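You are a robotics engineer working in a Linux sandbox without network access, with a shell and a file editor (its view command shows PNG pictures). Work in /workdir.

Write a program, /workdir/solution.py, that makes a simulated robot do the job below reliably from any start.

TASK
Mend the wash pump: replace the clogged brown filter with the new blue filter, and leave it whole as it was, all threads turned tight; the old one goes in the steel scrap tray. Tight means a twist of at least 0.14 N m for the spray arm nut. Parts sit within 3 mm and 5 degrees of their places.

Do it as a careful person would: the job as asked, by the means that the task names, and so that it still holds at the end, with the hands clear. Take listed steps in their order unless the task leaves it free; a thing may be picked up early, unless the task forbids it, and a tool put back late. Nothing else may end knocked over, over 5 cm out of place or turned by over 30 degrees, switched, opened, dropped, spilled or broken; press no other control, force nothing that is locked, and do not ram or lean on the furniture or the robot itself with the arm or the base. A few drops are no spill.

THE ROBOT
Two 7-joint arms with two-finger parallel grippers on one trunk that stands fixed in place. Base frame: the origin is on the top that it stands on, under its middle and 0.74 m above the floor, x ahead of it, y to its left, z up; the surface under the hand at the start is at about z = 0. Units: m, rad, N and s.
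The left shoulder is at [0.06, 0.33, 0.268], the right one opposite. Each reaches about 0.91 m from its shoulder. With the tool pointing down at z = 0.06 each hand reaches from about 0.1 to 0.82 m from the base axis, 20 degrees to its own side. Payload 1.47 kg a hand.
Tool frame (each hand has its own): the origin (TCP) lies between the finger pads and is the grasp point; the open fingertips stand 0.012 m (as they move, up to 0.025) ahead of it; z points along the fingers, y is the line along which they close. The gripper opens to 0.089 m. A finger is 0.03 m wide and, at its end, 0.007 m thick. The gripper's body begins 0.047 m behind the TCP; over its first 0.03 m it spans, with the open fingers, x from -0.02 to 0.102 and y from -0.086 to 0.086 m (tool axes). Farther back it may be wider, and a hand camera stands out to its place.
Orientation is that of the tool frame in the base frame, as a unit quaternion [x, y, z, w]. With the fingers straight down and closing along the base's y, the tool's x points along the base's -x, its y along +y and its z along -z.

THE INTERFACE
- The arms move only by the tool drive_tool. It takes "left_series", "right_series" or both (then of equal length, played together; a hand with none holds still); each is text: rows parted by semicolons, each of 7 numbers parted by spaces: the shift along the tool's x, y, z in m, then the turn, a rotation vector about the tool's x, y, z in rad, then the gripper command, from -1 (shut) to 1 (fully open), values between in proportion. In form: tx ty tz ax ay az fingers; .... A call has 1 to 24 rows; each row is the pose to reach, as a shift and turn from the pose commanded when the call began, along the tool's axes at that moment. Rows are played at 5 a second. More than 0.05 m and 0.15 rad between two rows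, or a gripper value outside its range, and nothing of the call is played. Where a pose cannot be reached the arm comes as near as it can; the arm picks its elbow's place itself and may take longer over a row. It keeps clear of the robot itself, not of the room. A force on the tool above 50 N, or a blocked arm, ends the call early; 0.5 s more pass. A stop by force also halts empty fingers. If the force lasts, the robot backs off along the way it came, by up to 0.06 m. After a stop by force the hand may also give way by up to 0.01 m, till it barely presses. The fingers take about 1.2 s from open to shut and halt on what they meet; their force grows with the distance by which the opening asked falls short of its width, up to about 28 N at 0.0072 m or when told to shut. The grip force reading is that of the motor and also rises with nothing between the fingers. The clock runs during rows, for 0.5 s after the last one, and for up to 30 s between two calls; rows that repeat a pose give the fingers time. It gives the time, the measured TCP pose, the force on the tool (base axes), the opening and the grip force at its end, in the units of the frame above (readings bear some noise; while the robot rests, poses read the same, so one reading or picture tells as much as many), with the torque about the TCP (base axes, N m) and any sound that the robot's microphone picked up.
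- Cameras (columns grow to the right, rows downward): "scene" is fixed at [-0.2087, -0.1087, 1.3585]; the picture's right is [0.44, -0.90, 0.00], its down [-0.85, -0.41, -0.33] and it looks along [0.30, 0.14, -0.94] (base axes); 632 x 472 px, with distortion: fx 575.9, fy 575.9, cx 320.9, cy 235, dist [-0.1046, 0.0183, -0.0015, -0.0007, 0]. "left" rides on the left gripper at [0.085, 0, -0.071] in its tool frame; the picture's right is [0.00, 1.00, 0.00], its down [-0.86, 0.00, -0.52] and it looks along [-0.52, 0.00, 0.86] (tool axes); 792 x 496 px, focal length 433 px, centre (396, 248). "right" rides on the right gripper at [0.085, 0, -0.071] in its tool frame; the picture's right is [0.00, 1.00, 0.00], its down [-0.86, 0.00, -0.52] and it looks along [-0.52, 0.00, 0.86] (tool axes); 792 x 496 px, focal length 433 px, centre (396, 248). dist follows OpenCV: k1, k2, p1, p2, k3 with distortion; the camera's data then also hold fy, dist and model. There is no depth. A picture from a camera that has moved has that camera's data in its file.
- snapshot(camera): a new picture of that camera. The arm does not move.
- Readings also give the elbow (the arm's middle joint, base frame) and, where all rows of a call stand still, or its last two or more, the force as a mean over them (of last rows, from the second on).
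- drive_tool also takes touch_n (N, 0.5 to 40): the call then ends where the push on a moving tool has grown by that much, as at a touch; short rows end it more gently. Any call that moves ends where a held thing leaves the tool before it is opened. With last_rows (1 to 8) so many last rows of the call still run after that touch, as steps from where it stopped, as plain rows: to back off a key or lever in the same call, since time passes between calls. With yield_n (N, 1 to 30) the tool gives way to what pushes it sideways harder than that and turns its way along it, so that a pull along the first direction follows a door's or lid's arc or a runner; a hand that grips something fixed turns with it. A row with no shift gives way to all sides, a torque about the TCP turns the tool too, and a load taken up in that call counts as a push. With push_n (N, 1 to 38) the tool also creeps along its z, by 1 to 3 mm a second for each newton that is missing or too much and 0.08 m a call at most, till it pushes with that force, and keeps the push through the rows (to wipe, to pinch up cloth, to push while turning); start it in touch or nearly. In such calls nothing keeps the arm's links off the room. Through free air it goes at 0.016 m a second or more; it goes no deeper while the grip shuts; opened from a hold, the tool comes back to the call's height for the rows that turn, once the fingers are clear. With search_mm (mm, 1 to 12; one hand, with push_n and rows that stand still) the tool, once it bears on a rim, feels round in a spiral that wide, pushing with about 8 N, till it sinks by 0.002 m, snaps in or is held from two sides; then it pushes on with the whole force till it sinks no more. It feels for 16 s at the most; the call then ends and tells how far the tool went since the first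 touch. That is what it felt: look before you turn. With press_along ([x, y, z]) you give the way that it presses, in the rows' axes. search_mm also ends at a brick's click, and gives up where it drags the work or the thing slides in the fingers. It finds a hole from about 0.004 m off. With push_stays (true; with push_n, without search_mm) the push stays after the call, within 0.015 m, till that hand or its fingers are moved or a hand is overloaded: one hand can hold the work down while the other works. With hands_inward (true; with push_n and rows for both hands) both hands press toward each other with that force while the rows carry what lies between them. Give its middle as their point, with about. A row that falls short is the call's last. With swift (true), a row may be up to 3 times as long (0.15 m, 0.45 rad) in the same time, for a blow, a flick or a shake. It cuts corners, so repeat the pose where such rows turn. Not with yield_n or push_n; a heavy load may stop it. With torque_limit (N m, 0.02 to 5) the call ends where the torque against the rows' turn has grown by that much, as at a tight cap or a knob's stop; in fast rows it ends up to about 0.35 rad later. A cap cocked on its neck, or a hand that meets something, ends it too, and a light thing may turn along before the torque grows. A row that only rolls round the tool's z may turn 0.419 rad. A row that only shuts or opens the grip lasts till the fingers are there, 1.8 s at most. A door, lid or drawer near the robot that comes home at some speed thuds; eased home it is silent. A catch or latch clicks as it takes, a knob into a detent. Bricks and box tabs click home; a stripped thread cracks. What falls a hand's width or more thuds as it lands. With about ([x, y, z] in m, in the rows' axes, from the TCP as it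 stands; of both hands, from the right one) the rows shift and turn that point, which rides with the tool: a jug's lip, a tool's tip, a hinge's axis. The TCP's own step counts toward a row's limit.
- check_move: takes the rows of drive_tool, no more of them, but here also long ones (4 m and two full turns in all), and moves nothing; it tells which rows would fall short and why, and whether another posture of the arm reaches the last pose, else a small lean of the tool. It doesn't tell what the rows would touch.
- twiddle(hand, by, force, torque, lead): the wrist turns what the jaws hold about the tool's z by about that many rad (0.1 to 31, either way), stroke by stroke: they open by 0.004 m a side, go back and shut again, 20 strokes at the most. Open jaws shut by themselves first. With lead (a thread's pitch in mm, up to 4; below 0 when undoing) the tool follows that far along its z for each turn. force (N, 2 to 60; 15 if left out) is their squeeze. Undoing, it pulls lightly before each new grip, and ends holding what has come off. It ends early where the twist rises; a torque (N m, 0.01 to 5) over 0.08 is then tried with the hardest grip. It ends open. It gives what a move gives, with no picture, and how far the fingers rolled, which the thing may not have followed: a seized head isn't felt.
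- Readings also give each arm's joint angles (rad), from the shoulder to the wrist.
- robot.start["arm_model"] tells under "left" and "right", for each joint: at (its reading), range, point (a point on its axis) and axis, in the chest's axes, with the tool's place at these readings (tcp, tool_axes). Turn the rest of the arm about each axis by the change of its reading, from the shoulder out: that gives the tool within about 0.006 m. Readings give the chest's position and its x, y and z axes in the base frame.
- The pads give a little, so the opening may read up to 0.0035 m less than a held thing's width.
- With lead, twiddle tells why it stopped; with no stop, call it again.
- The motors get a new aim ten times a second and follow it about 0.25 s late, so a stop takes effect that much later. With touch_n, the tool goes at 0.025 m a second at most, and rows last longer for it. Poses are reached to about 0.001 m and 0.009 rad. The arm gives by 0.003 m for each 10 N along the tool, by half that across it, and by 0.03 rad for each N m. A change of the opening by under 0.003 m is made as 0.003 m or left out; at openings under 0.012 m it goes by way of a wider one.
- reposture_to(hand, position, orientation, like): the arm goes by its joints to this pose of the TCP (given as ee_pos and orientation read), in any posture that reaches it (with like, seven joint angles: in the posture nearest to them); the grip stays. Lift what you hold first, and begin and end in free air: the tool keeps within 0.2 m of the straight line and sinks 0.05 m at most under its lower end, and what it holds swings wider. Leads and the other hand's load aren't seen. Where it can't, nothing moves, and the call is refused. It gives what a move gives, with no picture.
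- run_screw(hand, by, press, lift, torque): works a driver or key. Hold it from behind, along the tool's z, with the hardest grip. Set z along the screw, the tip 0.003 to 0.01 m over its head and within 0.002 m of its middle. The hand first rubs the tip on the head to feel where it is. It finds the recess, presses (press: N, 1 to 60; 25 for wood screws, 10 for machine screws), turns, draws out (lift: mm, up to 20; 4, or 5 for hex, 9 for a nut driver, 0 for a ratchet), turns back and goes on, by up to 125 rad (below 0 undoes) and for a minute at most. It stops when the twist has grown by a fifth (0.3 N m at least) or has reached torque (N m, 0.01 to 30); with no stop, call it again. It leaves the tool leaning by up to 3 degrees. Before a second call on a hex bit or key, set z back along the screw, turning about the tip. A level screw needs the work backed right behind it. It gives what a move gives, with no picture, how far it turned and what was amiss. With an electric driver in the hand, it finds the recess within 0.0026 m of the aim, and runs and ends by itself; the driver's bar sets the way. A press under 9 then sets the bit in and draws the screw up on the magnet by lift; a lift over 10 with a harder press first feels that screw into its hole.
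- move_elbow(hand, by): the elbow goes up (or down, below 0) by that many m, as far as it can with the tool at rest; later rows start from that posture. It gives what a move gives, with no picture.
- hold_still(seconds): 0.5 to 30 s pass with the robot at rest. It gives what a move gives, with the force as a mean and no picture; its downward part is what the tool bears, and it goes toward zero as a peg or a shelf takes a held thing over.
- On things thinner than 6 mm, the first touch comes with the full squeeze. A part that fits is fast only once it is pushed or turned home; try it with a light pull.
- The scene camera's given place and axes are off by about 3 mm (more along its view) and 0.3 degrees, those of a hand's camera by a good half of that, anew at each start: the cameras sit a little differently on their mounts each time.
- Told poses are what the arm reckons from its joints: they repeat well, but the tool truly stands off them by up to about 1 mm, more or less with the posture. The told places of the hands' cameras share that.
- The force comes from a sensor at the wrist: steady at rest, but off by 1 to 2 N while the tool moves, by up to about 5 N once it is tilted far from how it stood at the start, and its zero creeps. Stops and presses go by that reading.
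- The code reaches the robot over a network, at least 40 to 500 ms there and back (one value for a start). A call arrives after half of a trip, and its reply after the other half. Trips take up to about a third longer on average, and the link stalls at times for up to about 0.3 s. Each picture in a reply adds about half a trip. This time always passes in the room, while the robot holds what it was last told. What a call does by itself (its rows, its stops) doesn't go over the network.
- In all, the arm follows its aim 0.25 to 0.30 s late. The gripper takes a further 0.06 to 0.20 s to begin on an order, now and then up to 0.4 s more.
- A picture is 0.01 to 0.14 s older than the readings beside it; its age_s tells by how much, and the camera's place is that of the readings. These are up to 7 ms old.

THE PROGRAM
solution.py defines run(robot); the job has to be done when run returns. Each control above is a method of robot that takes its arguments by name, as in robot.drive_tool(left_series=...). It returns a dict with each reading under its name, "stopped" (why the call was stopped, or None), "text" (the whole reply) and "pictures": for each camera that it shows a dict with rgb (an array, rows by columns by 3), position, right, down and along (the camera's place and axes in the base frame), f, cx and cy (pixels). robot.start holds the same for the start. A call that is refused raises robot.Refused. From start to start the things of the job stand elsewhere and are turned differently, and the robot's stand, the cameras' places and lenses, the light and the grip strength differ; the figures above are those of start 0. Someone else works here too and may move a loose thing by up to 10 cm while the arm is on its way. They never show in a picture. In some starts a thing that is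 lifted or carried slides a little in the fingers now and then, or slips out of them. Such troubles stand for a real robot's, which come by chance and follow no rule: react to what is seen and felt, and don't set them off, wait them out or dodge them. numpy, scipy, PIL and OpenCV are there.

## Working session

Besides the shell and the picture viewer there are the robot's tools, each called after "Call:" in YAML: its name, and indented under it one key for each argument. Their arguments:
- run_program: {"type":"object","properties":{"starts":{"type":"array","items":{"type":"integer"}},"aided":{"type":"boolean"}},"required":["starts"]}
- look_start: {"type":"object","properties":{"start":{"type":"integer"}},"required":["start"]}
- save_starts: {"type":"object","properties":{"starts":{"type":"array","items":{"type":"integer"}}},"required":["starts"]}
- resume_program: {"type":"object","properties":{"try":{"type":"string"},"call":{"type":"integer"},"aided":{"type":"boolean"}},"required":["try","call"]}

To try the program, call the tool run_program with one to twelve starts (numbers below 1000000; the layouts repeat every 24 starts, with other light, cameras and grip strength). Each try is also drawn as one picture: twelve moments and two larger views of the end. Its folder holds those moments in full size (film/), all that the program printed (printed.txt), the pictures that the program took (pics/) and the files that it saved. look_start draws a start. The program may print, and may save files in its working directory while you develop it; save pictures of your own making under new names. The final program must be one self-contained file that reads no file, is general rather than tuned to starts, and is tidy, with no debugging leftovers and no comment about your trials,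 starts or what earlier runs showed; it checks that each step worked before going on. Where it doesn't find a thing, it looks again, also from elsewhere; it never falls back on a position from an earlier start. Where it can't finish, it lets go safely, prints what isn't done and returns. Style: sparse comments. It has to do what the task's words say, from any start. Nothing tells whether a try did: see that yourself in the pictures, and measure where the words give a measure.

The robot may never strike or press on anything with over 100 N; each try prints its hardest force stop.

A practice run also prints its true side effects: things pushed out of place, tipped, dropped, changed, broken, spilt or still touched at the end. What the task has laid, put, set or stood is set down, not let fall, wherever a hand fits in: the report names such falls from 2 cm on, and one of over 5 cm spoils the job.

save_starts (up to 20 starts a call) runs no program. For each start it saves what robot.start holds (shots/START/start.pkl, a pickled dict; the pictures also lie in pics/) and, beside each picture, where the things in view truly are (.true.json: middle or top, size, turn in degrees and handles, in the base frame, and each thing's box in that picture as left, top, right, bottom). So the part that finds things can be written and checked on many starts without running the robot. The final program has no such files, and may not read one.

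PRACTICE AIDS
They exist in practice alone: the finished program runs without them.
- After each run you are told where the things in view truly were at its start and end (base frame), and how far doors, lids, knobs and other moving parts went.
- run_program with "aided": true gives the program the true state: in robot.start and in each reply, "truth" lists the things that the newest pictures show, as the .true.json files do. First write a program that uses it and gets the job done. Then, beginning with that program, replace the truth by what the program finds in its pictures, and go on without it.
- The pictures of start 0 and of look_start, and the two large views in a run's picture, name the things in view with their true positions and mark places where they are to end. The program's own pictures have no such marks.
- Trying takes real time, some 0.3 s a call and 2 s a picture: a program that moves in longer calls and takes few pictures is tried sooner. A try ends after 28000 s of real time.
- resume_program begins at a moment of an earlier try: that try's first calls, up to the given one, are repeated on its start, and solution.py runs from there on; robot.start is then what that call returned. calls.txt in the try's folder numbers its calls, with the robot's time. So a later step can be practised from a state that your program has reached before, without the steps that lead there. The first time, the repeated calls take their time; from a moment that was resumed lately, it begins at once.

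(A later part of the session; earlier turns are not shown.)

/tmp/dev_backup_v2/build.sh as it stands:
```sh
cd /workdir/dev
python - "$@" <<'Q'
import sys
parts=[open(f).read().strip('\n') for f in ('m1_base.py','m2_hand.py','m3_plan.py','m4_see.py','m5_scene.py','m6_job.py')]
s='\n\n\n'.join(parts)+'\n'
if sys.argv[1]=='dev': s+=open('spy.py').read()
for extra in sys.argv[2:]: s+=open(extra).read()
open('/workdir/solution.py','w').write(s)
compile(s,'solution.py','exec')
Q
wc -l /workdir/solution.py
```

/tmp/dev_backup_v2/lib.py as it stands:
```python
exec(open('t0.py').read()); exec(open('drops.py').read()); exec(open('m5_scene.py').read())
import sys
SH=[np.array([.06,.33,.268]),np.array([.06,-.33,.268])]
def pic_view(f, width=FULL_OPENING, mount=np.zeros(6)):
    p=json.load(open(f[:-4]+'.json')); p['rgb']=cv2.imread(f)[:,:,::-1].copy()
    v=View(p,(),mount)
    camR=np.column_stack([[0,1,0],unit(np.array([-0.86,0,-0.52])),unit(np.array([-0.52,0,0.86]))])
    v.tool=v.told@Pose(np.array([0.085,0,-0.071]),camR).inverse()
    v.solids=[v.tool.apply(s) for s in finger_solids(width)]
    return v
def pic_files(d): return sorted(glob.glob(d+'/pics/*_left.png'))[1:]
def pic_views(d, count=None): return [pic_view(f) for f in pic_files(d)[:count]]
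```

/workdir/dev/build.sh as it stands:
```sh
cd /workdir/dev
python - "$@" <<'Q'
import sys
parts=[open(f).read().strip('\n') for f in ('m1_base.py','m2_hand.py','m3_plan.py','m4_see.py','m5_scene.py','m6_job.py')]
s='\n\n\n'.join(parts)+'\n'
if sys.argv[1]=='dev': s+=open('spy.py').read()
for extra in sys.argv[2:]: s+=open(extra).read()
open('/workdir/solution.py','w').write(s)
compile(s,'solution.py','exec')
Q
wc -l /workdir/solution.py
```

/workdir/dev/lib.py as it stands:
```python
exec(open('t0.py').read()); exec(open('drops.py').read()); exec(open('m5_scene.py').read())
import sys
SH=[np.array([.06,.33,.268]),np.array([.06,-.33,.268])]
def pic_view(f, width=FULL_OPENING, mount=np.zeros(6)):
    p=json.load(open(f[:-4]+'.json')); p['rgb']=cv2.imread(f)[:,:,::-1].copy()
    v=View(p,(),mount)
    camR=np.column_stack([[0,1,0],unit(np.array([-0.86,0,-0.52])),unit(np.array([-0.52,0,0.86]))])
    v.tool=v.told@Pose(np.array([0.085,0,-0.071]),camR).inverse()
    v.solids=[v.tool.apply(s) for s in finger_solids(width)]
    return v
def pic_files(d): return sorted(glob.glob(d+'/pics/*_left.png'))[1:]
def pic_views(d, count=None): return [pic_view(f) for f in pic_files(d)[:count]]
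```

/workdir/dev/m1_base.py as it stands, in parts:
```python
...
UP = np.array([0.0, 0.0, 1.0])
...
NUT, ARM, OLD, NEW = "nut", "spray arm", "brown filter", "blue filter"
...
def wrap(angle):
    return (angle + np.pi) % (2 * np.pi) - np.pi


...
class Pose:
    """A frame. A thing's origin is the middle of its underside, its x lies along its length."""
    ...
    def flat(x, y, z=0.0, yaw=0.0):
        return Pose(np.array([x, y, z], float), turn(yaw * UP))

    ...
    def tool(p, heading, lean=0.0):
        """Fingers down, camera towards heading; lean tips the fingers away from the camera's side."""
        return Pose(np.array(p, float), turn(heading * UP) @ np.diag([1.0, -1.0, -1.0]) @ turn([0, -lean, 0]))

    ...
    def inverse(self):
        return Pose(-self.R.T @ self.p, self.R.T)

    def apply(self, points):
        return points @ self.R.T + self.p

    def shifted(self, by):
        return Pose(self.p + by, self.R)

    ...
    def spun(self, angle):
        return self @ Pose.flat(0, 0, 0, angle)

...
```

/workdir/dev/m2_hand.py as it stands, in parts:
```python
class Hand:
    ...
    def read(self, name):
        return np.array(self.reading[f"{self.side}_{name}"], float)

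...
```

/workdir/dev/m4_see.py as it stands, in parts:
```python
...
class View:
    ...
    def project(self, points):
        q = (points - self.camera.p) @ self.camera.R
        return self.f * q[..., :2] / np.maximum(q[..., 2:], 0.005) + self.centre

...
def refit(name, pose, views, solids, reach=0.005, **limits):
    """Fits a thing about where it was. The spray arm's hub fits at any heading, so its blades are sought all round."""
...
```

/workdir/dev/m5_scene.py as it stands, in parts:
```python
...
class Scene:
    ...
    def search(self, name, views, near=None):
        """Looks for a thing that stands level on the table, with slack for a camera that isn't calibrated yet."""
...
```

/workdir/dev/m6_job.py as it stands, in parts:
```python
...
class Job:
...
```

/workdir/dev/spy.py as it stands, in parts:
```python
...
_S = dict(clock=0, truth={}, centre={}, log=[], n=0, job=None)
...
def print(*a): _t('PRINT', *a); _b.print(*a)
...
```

```bash
cd /workdir/dev; cat > t36.py <<'E'
__name__='x'
exec(open('t30.py').read())
import multiprocessing as mp, re
cv2.setNumThreads(1)
def job(d):
    out=[]; F=pic_files(d); prev=None
    for f in F[22:-10]:
        v=pic_view(f,0.040); tool=v.tool
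        if tool.p[2]>0.17 or tool.tilt<3.0: prev=None; continue
        pose=tool@Pose.tool([0,0,0.026],0).inverse()
        px=v.project(pose.apply(np.array([[0.017,0,0.022]])))[0].astype(int)
        if cv2.imread(f)[px[1],px[0]].min()<70: prev=None; continue
        s=max((refit(ARM,pose.shifted(-k*UP),[v],[],0.003,level=0.003,rise=0.005,tilt=0.05) for k in (0,0.005)),key=lambda s:s.support)
        if s.support<0.7: prev=None; continue
        cur=(f[-12:-9],tool.p,np.degrees(wrap(2*(s.pose.yaw-tool.yaw))/2),np.degrees(s.pose.tilt),(tool.inverse()@s.pose).p*1000)
        if prev and np.linalg.norm(prev[1][:2]-tool.p[:2])>0.05:
            out.append((int(re.search(r'start(\d+)',d)[1]),prev[0],cur[0],prev[1][:2],cur[1][:2],cur[2]-prev[2],cur[3]-prev[3],cur[4]-prev[4]))
        prev=cur
    return out
ds=sorted(glob.glob('/workdir/runs/03[4689]_start*')+glob.glob('/workdir/runs/04[0-3]_start*'))
import __main__; __main__.job=job; job.__module__='__main__'
with mp.Pool(2) as p: R=sum(p.map(job,ds),[])
import pickle; pickle.dump(R,open('/tmp/R.pkl','wb'))
print(len(ds),len(R))
for r in sorted(R,key=lambda r:-abs(r[5]))[:22]:
    print('start %6d layout %2d pics %s-%s'%(r[0],r[0]%24,r[1],r[2]),(r[3]*1000).round(),(r[4]*1000).round(),'dyaw %.1f dtilt %.1f'%r[5:7],r[7])
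print('far-left carries:')
for r in R:
    if max(r[3][1],r[4][1])>0.52: print('start %6d layout %2d'%(r[0],r[0]%24),(r[3]*1000).round(),(r[4]*1000).round(),'dyaw %.1f dtilt %.1f'%r[5:7],r[7])
E
time python t36.py
```

```text
90 173
start   5010 layout 18 pics 168-173 [170. 149.] [240. 568.] dyaw 9.2 dtilt 4.4 [0.3 0.2 1.5]
start   5016 layout  0 pics 185-189 [171. 149.] [212. 589.] dyaw 8.8 dtilt -0.3 [1.7 0.  1.8]
start   5025 layout  9 pics 170-175 [168. 149.] [329. 470.] dyaw 7.4 dtilt -0.1 [ 0.5 -0.   3.2]
start    142 layout 22 pics 157-161 [172. 150.] [441. -61.] dyaw 7.0 dtilt 0.7 [-0.4  0.1  1.7]
start    176 layout  8 pics 170-175 [169. 150.] [399. 350.] dyaw 5.0 dtilt 0.2 [0.4 0.1 2.8]
start   5004 layout 12 pics 171-174 [169. 152.] [330. 120.] dyaw -4.4 dtilt -0.3 [ 0.2 -0.   3.1]
start   5019 layout  3 pics 235-238 [361. -90.] [170. 152.] dyaw -4.3 dtilt 0.5 [ 0.1 -0.1  2.3]
start 441193 layout  1 pics 170-175 [168. 152.] [329. 472.] dyaw 4.2 dtilt -0.1 [ 0.  -0.   1.8]
start   5019 layout  3 pics 176-180 [171. 152.] [191. 601.] dyaw -3.9 dtilt -0.1 [0.1 0.2 2.4]
start   5011 layout 19 pics 297-301 [361. 410.] [173. 150.] dyaw -3.3 dtilt 0.6 [ 0.3 -0.2  1.8]
start    162 layout 18 pics 267-272 [199. 652.] [172. 148.] dyaw 2.7 dtilt -0.1 [ 0.3 -0.1  1.7]
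start   5002 layout 10 pics 162-165 [169. 151.] [331. 421.] dyaw -2.6 dtilt 0.7 [-0.1  0.1  1.1]
start   5021 layout  5 pics 161-164 [172. 151.] [330. 170.] dyaw 2.5 dtilt 0.2 [-0.  -0.1  1.8]
start     72 layout  0 pics 254-258 [210. 590.] [170. 153.] dyaw 2.4 dtilt 0.8 [-0.1 -0.1  1.6]
start    138 layout 18 pics 305-310 [336. 542.] [170. 154.] dyaw -2.2 dtilt 0.7 [-0.2 -0.1  1.6]
start   5016 layout  0 pics 259-264 [212. 590.] [173. 148.] dyaw -2.1 dtilt 8.9 [ 2.3  0.3 -0.5]
start   5025 layout  9 pics 180-185 [168. 148.] [330. 471.] dyaw -2.0 dtilt -0.0 [-0.3  0.   2.9]
start   5014 layout 22 pics 167-171 [169. 150.] [409. -90.] dyaw -1.9 dtilt -0.1 [-0.3 -0.   3.1]
start   5025 layout  9 pics 279-284 [330. 470.] [168. 148.] dyaw 1.3 dtilt 0.5 [-0.1  0.   1.8]
start  97189 layout 13 pics 241-245 [331.  10.] [171. 150.] dyaw -0.2 dtilt 0.5 [ 1.2  0.1 -0.8]
start    174 layout  6 pics 161-164 [170. 148.] [289. 529.] dyaw -0.1 dtilt 0.1 [ 0.  -0.1  0.1]
start    174 layout  6 pics 242-245 [291. 530.] [171. 148.] dyaw 0.1 dtilt 0.3 [-0.1 -0.  -0.1]
far-left carries:
start    138 layout 18 [168. 152.] [239. 571.] dyaw -0.0 dtilt 0.7 [-0.  -0.   0.1]
start    138 layout 18 [336. 542.] [170. 154.] dyaw -2.2 dtilt 0.7 [-0.2 -0.1  1.6]
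start    144 layout  0 [169. 152.] [209. 592.] dyaw -0.0 dtilt -0.4 [ 0.1  0.1 -0.1]
start    144 layout  0 [209. 592.] [169. 152.] dyaw -0.0 dtilt -0.1 [-0.2 -0.1  0.1]
start    147 layout  3 [170. 152.] [190. 602.] dyaw 0.0 dtilt -0.3 [-0.  0.  0.]
start    147 layout  3 [190. 603.] [169. 153.] dyaw -0.0 dtilt 0.1 [-0.2  0.   0.1]
start    150 layout  6 [171. 151.] [292. 530.] dyaw -0.0 dtilt -0.4 [-0.1  0.   0. ]
start    150 layout  6 [291. 529.] [172. 151.] dyaw 0.0 dtilt -0.0 [-0.1  0.   0.1]
start    162 layout 18 [171. 149.] [241. 569.] dyaw 0.1 dtilt 1.5 [-0.2  0.1  0. ]
start    162 layout 18 [199. 652.] [172. 148.] dyaw 2.7 dtilt -0.1 [ 0.3 -0.1  1.7]
start    168 layout  0 [170. 152.] [210. 591.] dyaw -0.0 dtilt 0.0 [-0.1 -0.1  0.1]
start    168 layout  0 [210. 591.] [170. 153.] dyaw -0.1 dtilt 0.2 [ 0.3  0.1 -0.1]
start    171 layout  3 [169. 151.] [189. 599.] dyaw -0.0 dtilt 0.1 [-0.1 -0.1  0.3]
start    171 layout  3 [188. 599.] [169. 152.] dyaw 0.0 dtilt 0.4 [-0.2  0.  -0. ]
start    174 layout  6 [170. 148.] [289. 529.] dyaw -0.1 dtilt 0.1 [ 0.  -0.1  0.1]
start    174 layout  6 [291. 530.] [171. 148.] dyaw 0.1 dtilt 0.3 [-0.1 -0.  -0.1]
start 330192 layout  0 [168. 151.] [209. 591.] dyaw -0.1 dtilt -0.3 [0.  0.1 0.1]
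start   5010 layout 18 [170. 149.] [240. 568.] dyaw 9.2 dtilt 4.4 [0.3 0.2 1.5]
start   5010 layout 18 [240. 568.] [171. 148.] dyaw 0.0 dtilt 0.6 [ 0.1  0.1 -0.2]
start   5014 layout 22 [340. 580.] [168. 149.] dyaw -0.0 dtilt 0.9 [ 0.2  0.2 -0.2]
start   5016 layout  0 [171. 149.] [212. 589.] dyaw 8.8 dtilt -0.3 [1.7 0.  1.8]
start   5016 layout  0 [212. 590.] [173. 148.] dyaw -2.1 dtilt 8.9 [ 2.3  0.3 -0.5]
start   5019 layout  3 [171. 152.] [191. 601.] dyaw -3.9 dtilt -0.1 [0.1 0.2 2.4]
start   5019 layout  3 [191. 599.] [171. 153.] dyaw 0.0 dtilt 0.6 [-0.1 -0.1  0.1]
start 330192 layout  0 [168. 151.] [209. 590.] dyaw -0.1 dtilt -0.1 [-0.2 -0.   0.2]
start 330192 layout  0 [209. 590.] [169. 151.] dyaw 0.1 dtilt -0.1 [-0.3 -0.1  0.1]
start   5016 layout  0 [171. 149.] [210. 589.] dyaw 0.0 dtilt -0.5 [-0.2  0.1  0.2]
start   5016 layout  0 [211. 590.] [174. 149.] dyaw -0.0 dtilt -0.1 [ 0.5 -0.  -0.3]
start     72 layout  0 [171. 152.] [211. 589.] dyaw -0.0 dtilt -0.1 [-0.2  0.   0.1]
start     72 layout  0 [210. 590.] [170. 153.] dyaw 2.4 dtilt 0.8 [-0.1 -0.1  1.6]
real	3m30.375s
user	6m3.161s
sys	0m3.140s
```

```bash
cd /workdir/dev; cat > askew.py <<'E'

from dataclasses import replace as _replace
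_pg, _hold = Job.plan_grasp, Job.hold
_turns = [0.22, -0.3, 0.15, -0.2, 0.2, 0.2]
def _plan(self, name):
    g = _pg(self, name)
    if name == ARM and g.by_hub:
        _S['askew'] = _turns.pop(0) if _turns else 0.0
        g = _replace(g, tool=g.tool.spun(_S['askew']))
    return g
def _h(self, name):
    _hold(self, name)
    if name == ARM and _S.get('askew'):
        self.scene.in_hand = Pose.flat(0, 0, 0, _S.pop('askew')) @ self.scene.in_hand
        print('belief in hand, deg off the fingers:', round(np.degrees(wrap(2 * self.scene.in_hand.yaw)) / 2, 1))
Job.plan_grasp, Job.hold = _plan, _h
E
bash build.sh dev askew.py
```

```text
1555 /workdir/solution.py
```

Call:
run_program:
  starts: [5016,148,5010,142]
  aided: true

```text
start 5016: the program ran to its end; ended at 740 s after 439 calls; force stops 0; side effects: none; picture: runs/044_start5016/film.png
truly, at the start (base frame, m): blue filter middle [0.314, 0.475, 0.015], turned 3.0 degrees; white spray arm middle [0.17, 0.15, 0.087], turned -90.0 degrees; spray arm nut middle [0.17, 0.15, 0.11], turned -90.0 degrees; clogged brown filter middle [0.17, 0.15, 0.061], turned -90.0 degrees; pump scrap top [0.2, -0.16, 0.004], turned -90.0 degrees; leaflet middle [0.488, 0.162, 0.133], turned -91.0 degrees; wash pump middle [0.17, 0.141, 0.057], turned -90.0 degrees
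truly, at the end (base frame, m): blue filter middle [0.17, 0.149, 0.061], turned -76.0 degrees; white spray arm middle [0.171, 0.149, 0.087], turned -90.0 degrees; spray arm nut middle [0.17, 0.15, 0.11], turned -83.0 degrees; clogged brown filter middle [0.2, -0.161, 0.019], turned -106.0 degrees; pump scrap top [0.2, -0.16, 0.004], turned -90.0 degrees; wash pump middle [0.17, 0.142, 0.057], turned -90.0 degrees; leaflet middle [0.488, 0.162, 0.133], turned -91.0 degrees; steel scrap tray middle [0.2, -0.16, 0.011], turned -90.0 degrees
belief in hand, deg off the fingers: 0.3
belief in hand, deg off the fingers: 0.1
Trying again: the spray arm slipped out of the fingers.
found again spray arm [0.2127 0.5894 0.    ] err [1.7 0.4 0. ] yaw 0.0 tilt 0.0/0 up
belief in hand, deg off the fingers: 0.2
Trying again: the spray arm slipped out of the fingers.
found again spray arm [0.2101 0.5811 0.    ] err [2.1 0.1 0. ] yaw -0.3 tilt 0.0/0 up
belief in hand, deg off the fingers: -0.2
Trying again: the spray arm slipped out of the fingers.
found again spray arm [0.256  0.5383 0.    ] err [2.  0.3 0. ] yaw 0.0 tilt 0.0/0 up
belief in hand, deg off the fingers: -0.1
The pump has its new filter, the nut is tight and the old filter is in the tray.

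start 148: the program ran to its end; ended at 643 s after 362 calls; force stops 0; side effects: none; picture: runs/044_start148/film.png
truly, at the start (base frame, m): blue filter middle [0.151, 0.542, 0.015], turned 107.0 degrees; white spray arm middle [0.17, 0.15, 0.087], turned -90.0 degrees; spray arm nut middle [0.17, 0.15, 0.11], turned -90.0 degrees; clogged brown filter middle [0.17, 0.15, 0.061], turned -90.0 degrees; pump scrap top [0.2, -0.16, 0.004], turned -90.0 degrees; leaflet middle [0.475, 0.251, 0.133], turned -73.0 degrees; wash pump middle [0.17, 0.141, 0.057], turned -90.0 degrees; steel scrap tray middle [0.2, -0.16, 0.011], turned -90.0 degrees
truly, at the end (base frame, m): blue filter middle [0.171, 0.15, 0.061], turned -17.0 degrees; white spray arm middle [0.17, 0.151, 0.087], turned -91.0 degrees; spray arm nut middle [0.17, 0.15, 0.11], turned 169.0 degrees; clogged brown filter middle [0.201, -0.161, 0.019], turned -105.0 degrees; pump scrap top [0.2, -0.16, 0.004], turned -90.0 degrees; wash pump middle [0.17, 0.142, 0.057], turned -90.0 degrees; leaflet middle [0.475, 0.251, 0.133], turned -73.0 degrees; steel scrap tray middle [0.2, -0.16, 0.011], turned -90.0 degrees
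belief in hand, deg off the fingers: 0.1
found again blue filter [0.1534 0.543  0.    ] err [2.4 1.  0. ] yaw 0.0 tilt 0.0/0 up
belief in hand, deg off the fingers: -0.0
hole search 2
hole search 4
The pump has its new filter, the nut is tight and the old filter is in the tray.

start 5010: the program ran to its end; ended at 572 s after 343 calls; force stops 0; side effects: none; picture: runs/044_start5010/film.png
truly, at the start (base frame, m): blue filter middle [0.301, 0.419, 0.015], turned 8.0 degrees; white spray arm middle [0.17, 0.15, 0.087], turned -90.0 degrees; spray arm nut middle [0.17, 0.15, 0.11], turned -90.0 degrees; clogged brown filter middle [0.17, 0.15, 0.061], turned -90.0 degrees; pump scrap top [0.2, -0.16, 0.004], turned -90.0 degrees; leaflet middle [0.45, 0.06, 0.133], turned -96.0 degrees; wash pump middle [0.17, 0.141, 0.057], turned -90.0 degrees; steel scrap tray middle [0.2, -0.16, 0.011], turned -90.0 degrees
truly, at the end (base frame, m): blue filter middle [0.17, 0.149, 0.061], turned -73.0 degrees; white spray arm middle [0.17, 0.149, 0.087], turned -89.0 degrees; spray arm nut middle [0.17, 0.15, 0.11], turned -79.0 degrees; clogged brown filter middle [0.2, -0.161, 0.019], turned -105.0 degrees; pump scrap top [0.2, -0.16, 0.004], turned -90.0 degrees; wash pump middle [0.17, 0.141, 0.057], turned -90.0 degrees; leaflet middle [0.45, 0.06, 0.133], turned -96.0 degrees; steel scrap tray middle [0.2, -0.16, 0.011], turned -90.0 degrees
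belief in hand, deg off the fingers: 0.2
belief in hand, deg off the fingers: -0.1
The pump has its new filter, the nut is tight and the old filter is in the tray.

start 142: the program ran to its end; ended at 589 s after 339 calls; force stops 0; side effects: none; picture: runs/044_start142/film.png
truly, at the start (base frame, m): white spray arm middle [0.17, 0.15, 0.087], turned -90.0 degrees; spray arm nut middle [0.17, 0.15, 0.11], turned -90.0 degrees; clogged brown filter middle [0.17, 0.15, 0.061], turned -90.0 degrees; pump scrap top [0.2, -0.16, 0.004], turned -90.0 degrees; leaflet middle [0.436, 0.254, 0.133], turned -77.0 degrees; wash pump middle [0.17, 0.141, 0.057], turned -90.0 degrees; steel scrap tray middle [0.2, -0.16, 0.011], turned -90.0 degrees
truly, at the end (base frame, m): blue filter middle [0.171, 0.15, 0.061], turned 105.0 degrees; white spray arm middle [0.17, 0.151, 0.087], turned -90.0 degrees; spray arm nut middle [0.17, 0.15, 0.11], turned -83.0 degrees; clogged brown filter middle [0.201, -0.16, 0.019], turned -105.0 degrees; pump scrap top [0.2, -0.16, 0.004], turned -90.0 degrees; wash pump middle [0.17, 0.142, 0.057], turned -90.0 degrees; leaflet middle [0.436, 0.254, 0.133], turned -77.0 degrees; steel scrap tray middle [0.2, -0.16, 0.011], turned -90.0 degrees
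belief in hand, deg off the fingers: 0.1
belief in hand, deg off the fingers: -0.0
The pump has its new filter, the nut is tight and the old filter is in the tray.
```

```bash
cd /workdir/dev; bash build.sh final; cmp ../solution.py keep/v5_final.py && echo restored; for s in 5016 148 5010 142; do echo == $s; grep -E "grip spray|lower spray|PRINT|spray arm sup" ../runs/044_start$s/trace.txt | cut -c1-150 | tail -22; done; grep -n -B8 -A10 "hole search 2" ../runs/044_start148/trace.txt | cut -c1-170
```

```text
1470 /workdir/solution.py
restored
== 5016
 237  397.7 PRINT belief in hand, deg off the fingers: 0.2
 239  399.8     grip spray arm [ 0.6  0.9 25.4] [0.213  0.5884 0.0311] err [ 1.  -0.6  1.1] yaw 0.2 tilt 0.4/0
 242  404.4 PRINT Trying again: the spray arm slipped out of the fingers.
 259  439.2 PRINT found again spray arm [0.2101 0.5811 0.    ] err [2.1 0.1 0. ] yaw -0.3 tilt 0.0/0 up
 262  460.6     yes spray arm sup 0.94 seen 0.91 doubt 0.15 [0.2096 0.5807 0.    ] err [ 1.6 -0.3  0. ] yaw -0.2 tilt 0.0/0
 267  465.2     yes spray arm sup 0.95 seen 0.91 doubt 0.12 [0.2094 0.5802 0.    ] err [ 1.4 -0.8  0. ] yaw -0.2 tilt 0.0/0
 270  469.4     yes spray arm sup 0.83 seen 0.78 doubt 0.10 [0.2092 0.5795 0.    ] err [ 1.2 -1.5  0. ] yaw -0.4 tilt 0.0/0
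 271  471.5 PRINT belief in hand, deg off the fingers: -0.2
 273  473.6     grip spray arm [ 1.7  0.5 24.1] [0.2106 0.5817 0.032 ] err [1.6 0.7 2. ] yaw 0.1 tilt 1.2/0
 276  478.2 PRINT Trying again: the spray arm slipped out of the fingers.
 293  514.4 PRINT found again spray arm [0.256  0.5383 0.    ] err [2.  0.3 0. ] yaw 0.0 tilt 0.0/0 up
 296  534.0     yes spray arm sup 0.95 seen 0.91 doubt 0.15 [0.2553 0.5378 0.    ] err [ 1.3 -0.2  0. ] yaw 0.0 tilt 0.0/0
 301  538.5     yes spray arm sup 0.94 seen 0.91 doubt 0.12 [0.2549 0.5376 0.    ] err [ 0.9 -0.4  0. ] yaw 0.1 tilt 0.0/0
 306  544.4     yes spray arm sup 0.94 seen 0.78 doubt 0.10 [0.2546 0.5372 0.    ] err [ 0.6 -0.8  0. ] yaw -0.0 tilt 0.0/0
 307  547.0 PRINT belief in hand, deg off the fingers: -0.1
 309  549.1     grip spray arm [ 0.4  1.3 25.6] [0.256  0.5374 0.0309] err [2.  0.4 0.9] yaw -0.2 tilt 0.9/0
 313  558.5     grip spray arm [ 1.7 -0.8 25.5] [0.1727 0.148  0.1263] err [ 1.  -0.5  1.1] yaw -0.6 tilt 8.5/8
 318  565.8 lower spray arm 21.2 [-0.2  0.2 -0.7]
 319  565.8     grip spray arm [ 2.1 -0.8 25.6] [0.1715 0.1482 0.097 ] err [ 0.5 -0.8  1. ] yaw -0.1 tilt 0.3/0
 320  568.6 lower spray arm 0.8 [-0.3  0.2  0.7]
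 323  571.4     yes spray arm sup 0.94 seen 0.79 doubt 0.36 [0.1719 0.148  0.0764] err [ 0.9 -1.   0.4] yaw 0.1 tilt 0.0/0
 438  737.6 PRINT The pump has its new filter, the nut is tight and the old filter is in the tray.
== 148
 141  243.5     grip spray arm [ 3.6 -0.2 22.8] [ 0.3618 -0.0509  0.0266] err [ 2.8 -0.9  7.6] yaw -0.5 tilt 0.6/2
 143  247.8 lower spray arm 4.5 [-0.2  0.3  0.8]
 146  250.7     yes spray arm sup 0.87 seen 0.91 doubt 0.15 [ 0.3577 -0.0494  0.    ] err [0.7 0.6 0. ] yaw 0.4 tilt 0.0/0
 195  345.0 PRINT found again blue filter [0.1534 0.543  0.    ] err [2.4 1.  0. ] yaw 0.0 tilt 0.0/0 up
 223  413.6     yes spray arm sup 0.86 seen 0.93 doubt 0.16 [ 0.3575 -0.05    0.    ] err [0.5 0.  0. ] yaw 0.0 tilt 0.0/0
 226  416.5     yes spray arm sup 0.86 seen 0.93 doubt 0.13 [ 0.3566 -0.0497  0.    ] err [-0.4  0.3  0. ] yaw 0.0 tilt 0.0/0
 231  423.4     yes spray arm sup 0.86 seen 0.80 doubt 0.11 [ 0.3557 -0.0493  0.    ] err [-1.3  0.7  0. ] yaw -0.5 tilt 0.0/0
 232  425.8 PRINT belief in hand, deg off the fingers: -0.0
 234  428.2     grip spray arm [ 4.   0.6 22.1] [ 0.3602 -0.0508  0.0331] err [ 3.2 -0.8  4.1] yaw 1.6 tilt 2.7/0
 237  433.7     grip spray arm [ 3.7 -0.7 22. ] [0.1722 0.1505 0.1276] err [ 2.2 -1.5  9.6] yaw 1.4 tilt 1.1/3
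 242  441.4 lower spray arm 24.4 [-0.6 -2.6  0.9]
 243  441.4     grip spray arm [ 3.5 -0.7 21.7] [0.1722 0.1488 0.1007] err [ 2.2 -2.2  8.7] yaw 1.0 tilt 0.4/2
 244  444.5 lower spray arm 3.9 [-1.8 -3.9 -1.2]
 245  444.5     grip spray arm [ 4.1 -0.7 21.3] [0.1725 0.148  0.0803] err [ 2.5 -3.   4.3] yaw 1.4 tilt 2.9/0
 246  450.0 PRINT hole search 2
 247  451.4 lower spray arm 3.7 [-0.5  0.6  0.8]
 248  451.4     grip spray arm [ 5.  -0.8 20.5] [0.1723 0.1457 0.0805] err [ 2.3 -3.3  4.5] yaw 0.8 tilt 2.5/0
 249  459.0 PRINT hole search 4
 250  460.3 lower spray arm 4.7 [-0.2  0.8  1.4]
 251  460.3     grip spray arm [-0.7 -0.6 24.8] [0.1706 0.1512 0.0766] err [0.6 2.2 0.6] yaw -0.3 tilt 1.7/0
 254  464.3     yes spray arm sup 0.91 seen 0.82 doubt 0.37 [0.1719 0.1484 0.0785] err [ 1.9 -0.6  2.5] yaw 0.5 tilt 0.0/0
 361  640.8 PRINT The pump has its new filter, the nut is tight and the old filter is in the tray.
== 5010
 130  228.3     yes spray arm sup 0.93 seen 0.82 doubt 0.18 [0.1701 0.1492 0.076 ] err [ 0.1 -0.8  0. ] yaw -0.2 tilt 0.0/0
 134  232.4     yes spray arm sup 0.90 seen 0.85 doubt 0.15 [0.1704 0.1494 0.076 ] err [ 0.4 -0.6  0. ] yaw -0.2 tilt 0.0/0
 139  238.9     yes spray arm sup 0.79 seen 0.69 doubt 0.13 [0.1707 0.1502 0.076 ] err [0.7 0.2 0. ] yaw -0.1 tilt 0.0/0
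 140  241.4 PRINT belief in hand, deg off the fingers: 0.2
 142  244.4     grip spray arm [ 1.2 -0.1 24.3] [0.1704 0.1476 0.1301] err [-0.6 -2.4  2.1] yaw -0.4 tilt 1.4/0
 146  253.4     grip spray arm [-0.9  0.4 24.2] [0.2406 0.5678 0.0258] err [ 0.6 -0.2  6.8] yaw -0.9 tilt 0.8/2
 148  257.6 lower spray arm 2.7 [-0.1 -0.1  0.5]
 151  260.6     yes spray arm sup 0.90 seen 0.91 doubt 0.14 [0.2385 0.5694 0.    ] err [-0.5 -1.6  0. ] yaw -0.0 tilt 0.0/0
 206  350.1     yes spray arm sup 0.87 seen 0.91 doubt 0.16 [0.2387 0.5691 0.    ] err [-0.3 -1.9  0. ] yaw -0.2 tilt 0.0/0
 208  352.1     yes spray arm sup 0.86 seen 0.93 doubt 0.12 [0.2384 0.5688 0.    ] err [-0.6 -2.2  0. ] yaw -0.2 tilt 0.0/0
 210  355.7     yes spray arm sup 0.90 seen 0.79 doubt 0.10 [0.2384 0.5683 0.    ] err [-0.6 -2.7  0. ] yaw -0.3 tilt 0.0/0
 211  358.7 PRINT belief in hand, deg off the fingers: -0.1
 213  361.0     grip spray arm [ 2.9  0.1 23.9] [0.2393 0.571  0.0319] err [0.3 1.  1.9] yaw 1.3 tilt 2.5/0
 217  369.4     grip spray arm [ 0.2  0.4 26.7] [0.1689 0.1523 0.1244] err [-1.1  2.3  5.4] yaw -1.2 tilt 4.5/3
 222  377.4 lower spray arm 19.4 [ 0.7  2.9 -0.9]
 223  377.4     grip spray arm [-0.   0.5 26.7] [0.1691 0.1506 0.0954] err [-0.9  1.6  2.4] yaw -0.3 tilt 0.6/2
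 224  380.5 lower spray arm -0.3 [0.2 1.5 0.9]
 227  383.5     yes spray arm sup 0.80 seen 0.84 doubt 0.38 [0.1705 0.1476 0.078 ] err [ 0.5 -1.4  2. ] yaw -0.1 tilt 0.0/0
 342  568.8 PRINT The pump has its new filter, the nut is tight and the old filter is in the tray.
== 142
 128  235.2     yes spray arm sup 0.91 seen 0.82 doubt 0.18 [0.1717 0.1505 0.076 ] err [1.7 0.5 0. ] yaw -0.1 tilt 0.0/0
 133  240.7     yes spray arm sup 0.89 seen 0.85 doubt 0.15 [0.1715 0.1507 0.076 ] err [1.5 0.7 0. ] yaw -0.1 tilt 0.0/0
 138  247.9     yes spray arm sup 0.81 seen 0.69 doubt 0.12 [0.1714 0.1514 0.076 ] err [1.4 1.4 0. ] yaw 0.0 tilt 0.0/0
 139  250.8 PRINT belief in hand, deg off the fingers: 0.1
 141  254.0     grip spray arm [ 1.6 -0.9 24.1] [0.1714 0.1491 0.1297] err [ 0.4 -0.9  1.7] yaw -0.2 tilt 1.3/0
 144  260.9     grip spray arm [ 3.5 -0.5 35. ] [ 0.441  -0.0624  0.0143] err [ 3.  -1.4  6.3] yaw -0.6 tilt 0.9/2
 146  265.4 lower spray arm 3.0 [0.2 0.2 0.9]
 149  268.9     yes spray arm sup 0.87 seen 0.91 doubt 0.17 [ 0.4392 -0.0578 -0.    ] err [ 1.2  0.2 -0. ] yaw 0.1 tilt 0.0/0
 203  362.1     yes spray arm sup 0.87 seen 0.93 doubt 0.17 [ 0.4389 -0.0578 -0.    ] err [ 0.9  0.2 -0. ] yaw -0.0 tilt 0.0/0
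 206  365.5     yes spray arm sup 0.86 seen 0.94 doubt 0.13 [ 0.4384 -0.0578 -0.    ] err [ 0.4  0.2 -0. ] yaw -0.1 tilt 0.0/0
 208  369.2     yes spray arm sup 0.85 seen 0.80 doubt 0.11 [ 0.4375 -0.058  -0.    ] err [-0.5  0.  -0. ] yaw -0.3 tilt 0.0/0
 209  372.1 PRINT belief in hand, deg off the fingers: -0.0
 211  374.5     grip spray arm [ 2.2  0.1 23.8] [ 0.4406 -0.0584  0.0326] err [ 2.6 -0.4  2.6] yaw 1.4 tilt 2.6/0
 214  380.7     grip spray arm [ 2.  -0.7 23.1] [0.1717 0.1519 0.1261] err [ 1.7 -2.1  7.1] yaw 0.7 tilt 0.6/2
 216  386.5 lower spray arm 3.1 [ 0.5 -1.5  0.3]
 217  386.5     grip spray arm [-1.8 -1.1 25.5] [0.1709 0.1527 0.0768] err [0.9 1.7 3.8] yaw -1.4 tilt 4.3/2
 220  390.8     yes spray arm sup 0.79 seen 0.84 doubt 0.42 [0.1717 0.1495 0.0784] err [ 1.7 -1.5  2.4] yaw -0.0 tilt 0.0/0
 338  586.1 PRINT The pump has its new filter, the nut is tight and the old filter is in the tray.
142- 237  433.7     grip spray arm [ 3.7 -0.7 22. ] [0.1722 0.1505 0.1276] err [ 2.2 -1.5  9.6] yaw 1.4 tilt 1.1/3
143- 237  433.7     yes pump sup 0.69 seen 0.51 doubt 0.16 [0.1718 0.1495 0.    ] err [ 1.8 -0.5  0. ] yaw -0.1 tilt 0.0/0
144- 242  441.4 lower spray arm 24.4 [-0.6 -2.6  0.9]
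145- 243  441.4 look d052_seat-thread_on
146- 243  441.4     grip spray arm [ 3.5 -0.7 21.7] [0.1722 0.1488 0.1007] err [ 2.2 -2.2  8.7] yaw 1.0 tilt 0.4/2
147- 244  444.5 lower spray arm 3.9 [-1.8 -3.9 -1.2]
148- 245  444.5 look d053_seat-thread_on
149- 245  444.5     grip spray arm [ 4.1 -0.7 21.3] [0.1725 0.148  0.0803] err [ 2.5 -3.   4.3] yaw 1.4 tilt 2.9/0
150: 246  450.0 PRINT hole search 2
151- 247  451.4 lower spray arm 3.7 [-0.5  0.6  0.8]
152- 248  451.4 look d054_seat-thread_on
153- 248  451.4     grip spray arm [ 5.  -0.8 20.5] [0.1723 0.1457 0.0805] err [ 2.3 -3.3  4.5] yaw 0.8 tilt 2.5/0
154- 249  459.0 PRINT hole search 4
155- 250  460.3 lower spray arm 4.7 [-0.2  0.8  1.4]
156- 251  460.3 look d055_seat-thread_on
157- 251  460.3     grip spray arm [-0.7 -0.6 24.8] [0.1706 0.1512 0.0766] err [0.6 2.2 0.6] yaw -0.3 tilt 1.7/0
158- 254  464.3 look d056_seat
159- 254  464.3     yes pump sup 0.93 seen 0.71 doubt 0.15 [0.1718 0.1499 0.    ] err [ 1.8 -0.1  0. ] yaw 0.1 tilt 0.0/0
160- 254  464.3     yes spray arm sup 0.91 seen 0.82 doubt 0.37 [0.1719 0.1484 0.0785] err [ 1.9 -0.6  2.5] yaw 0.5 tilt 0.0/0
```

```bash
cd /workdir; cmp solution.py dev/keep/v5_final.py && echo same; wc -l solution.py; ls; ls runs 2>/dev/null | tail -5
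```

```text
same
1470 solution.py
dev
pics
runs
shots
solution.py
start0
043_start72
044_start142
044_start148
044_start5010
044_start5016
```

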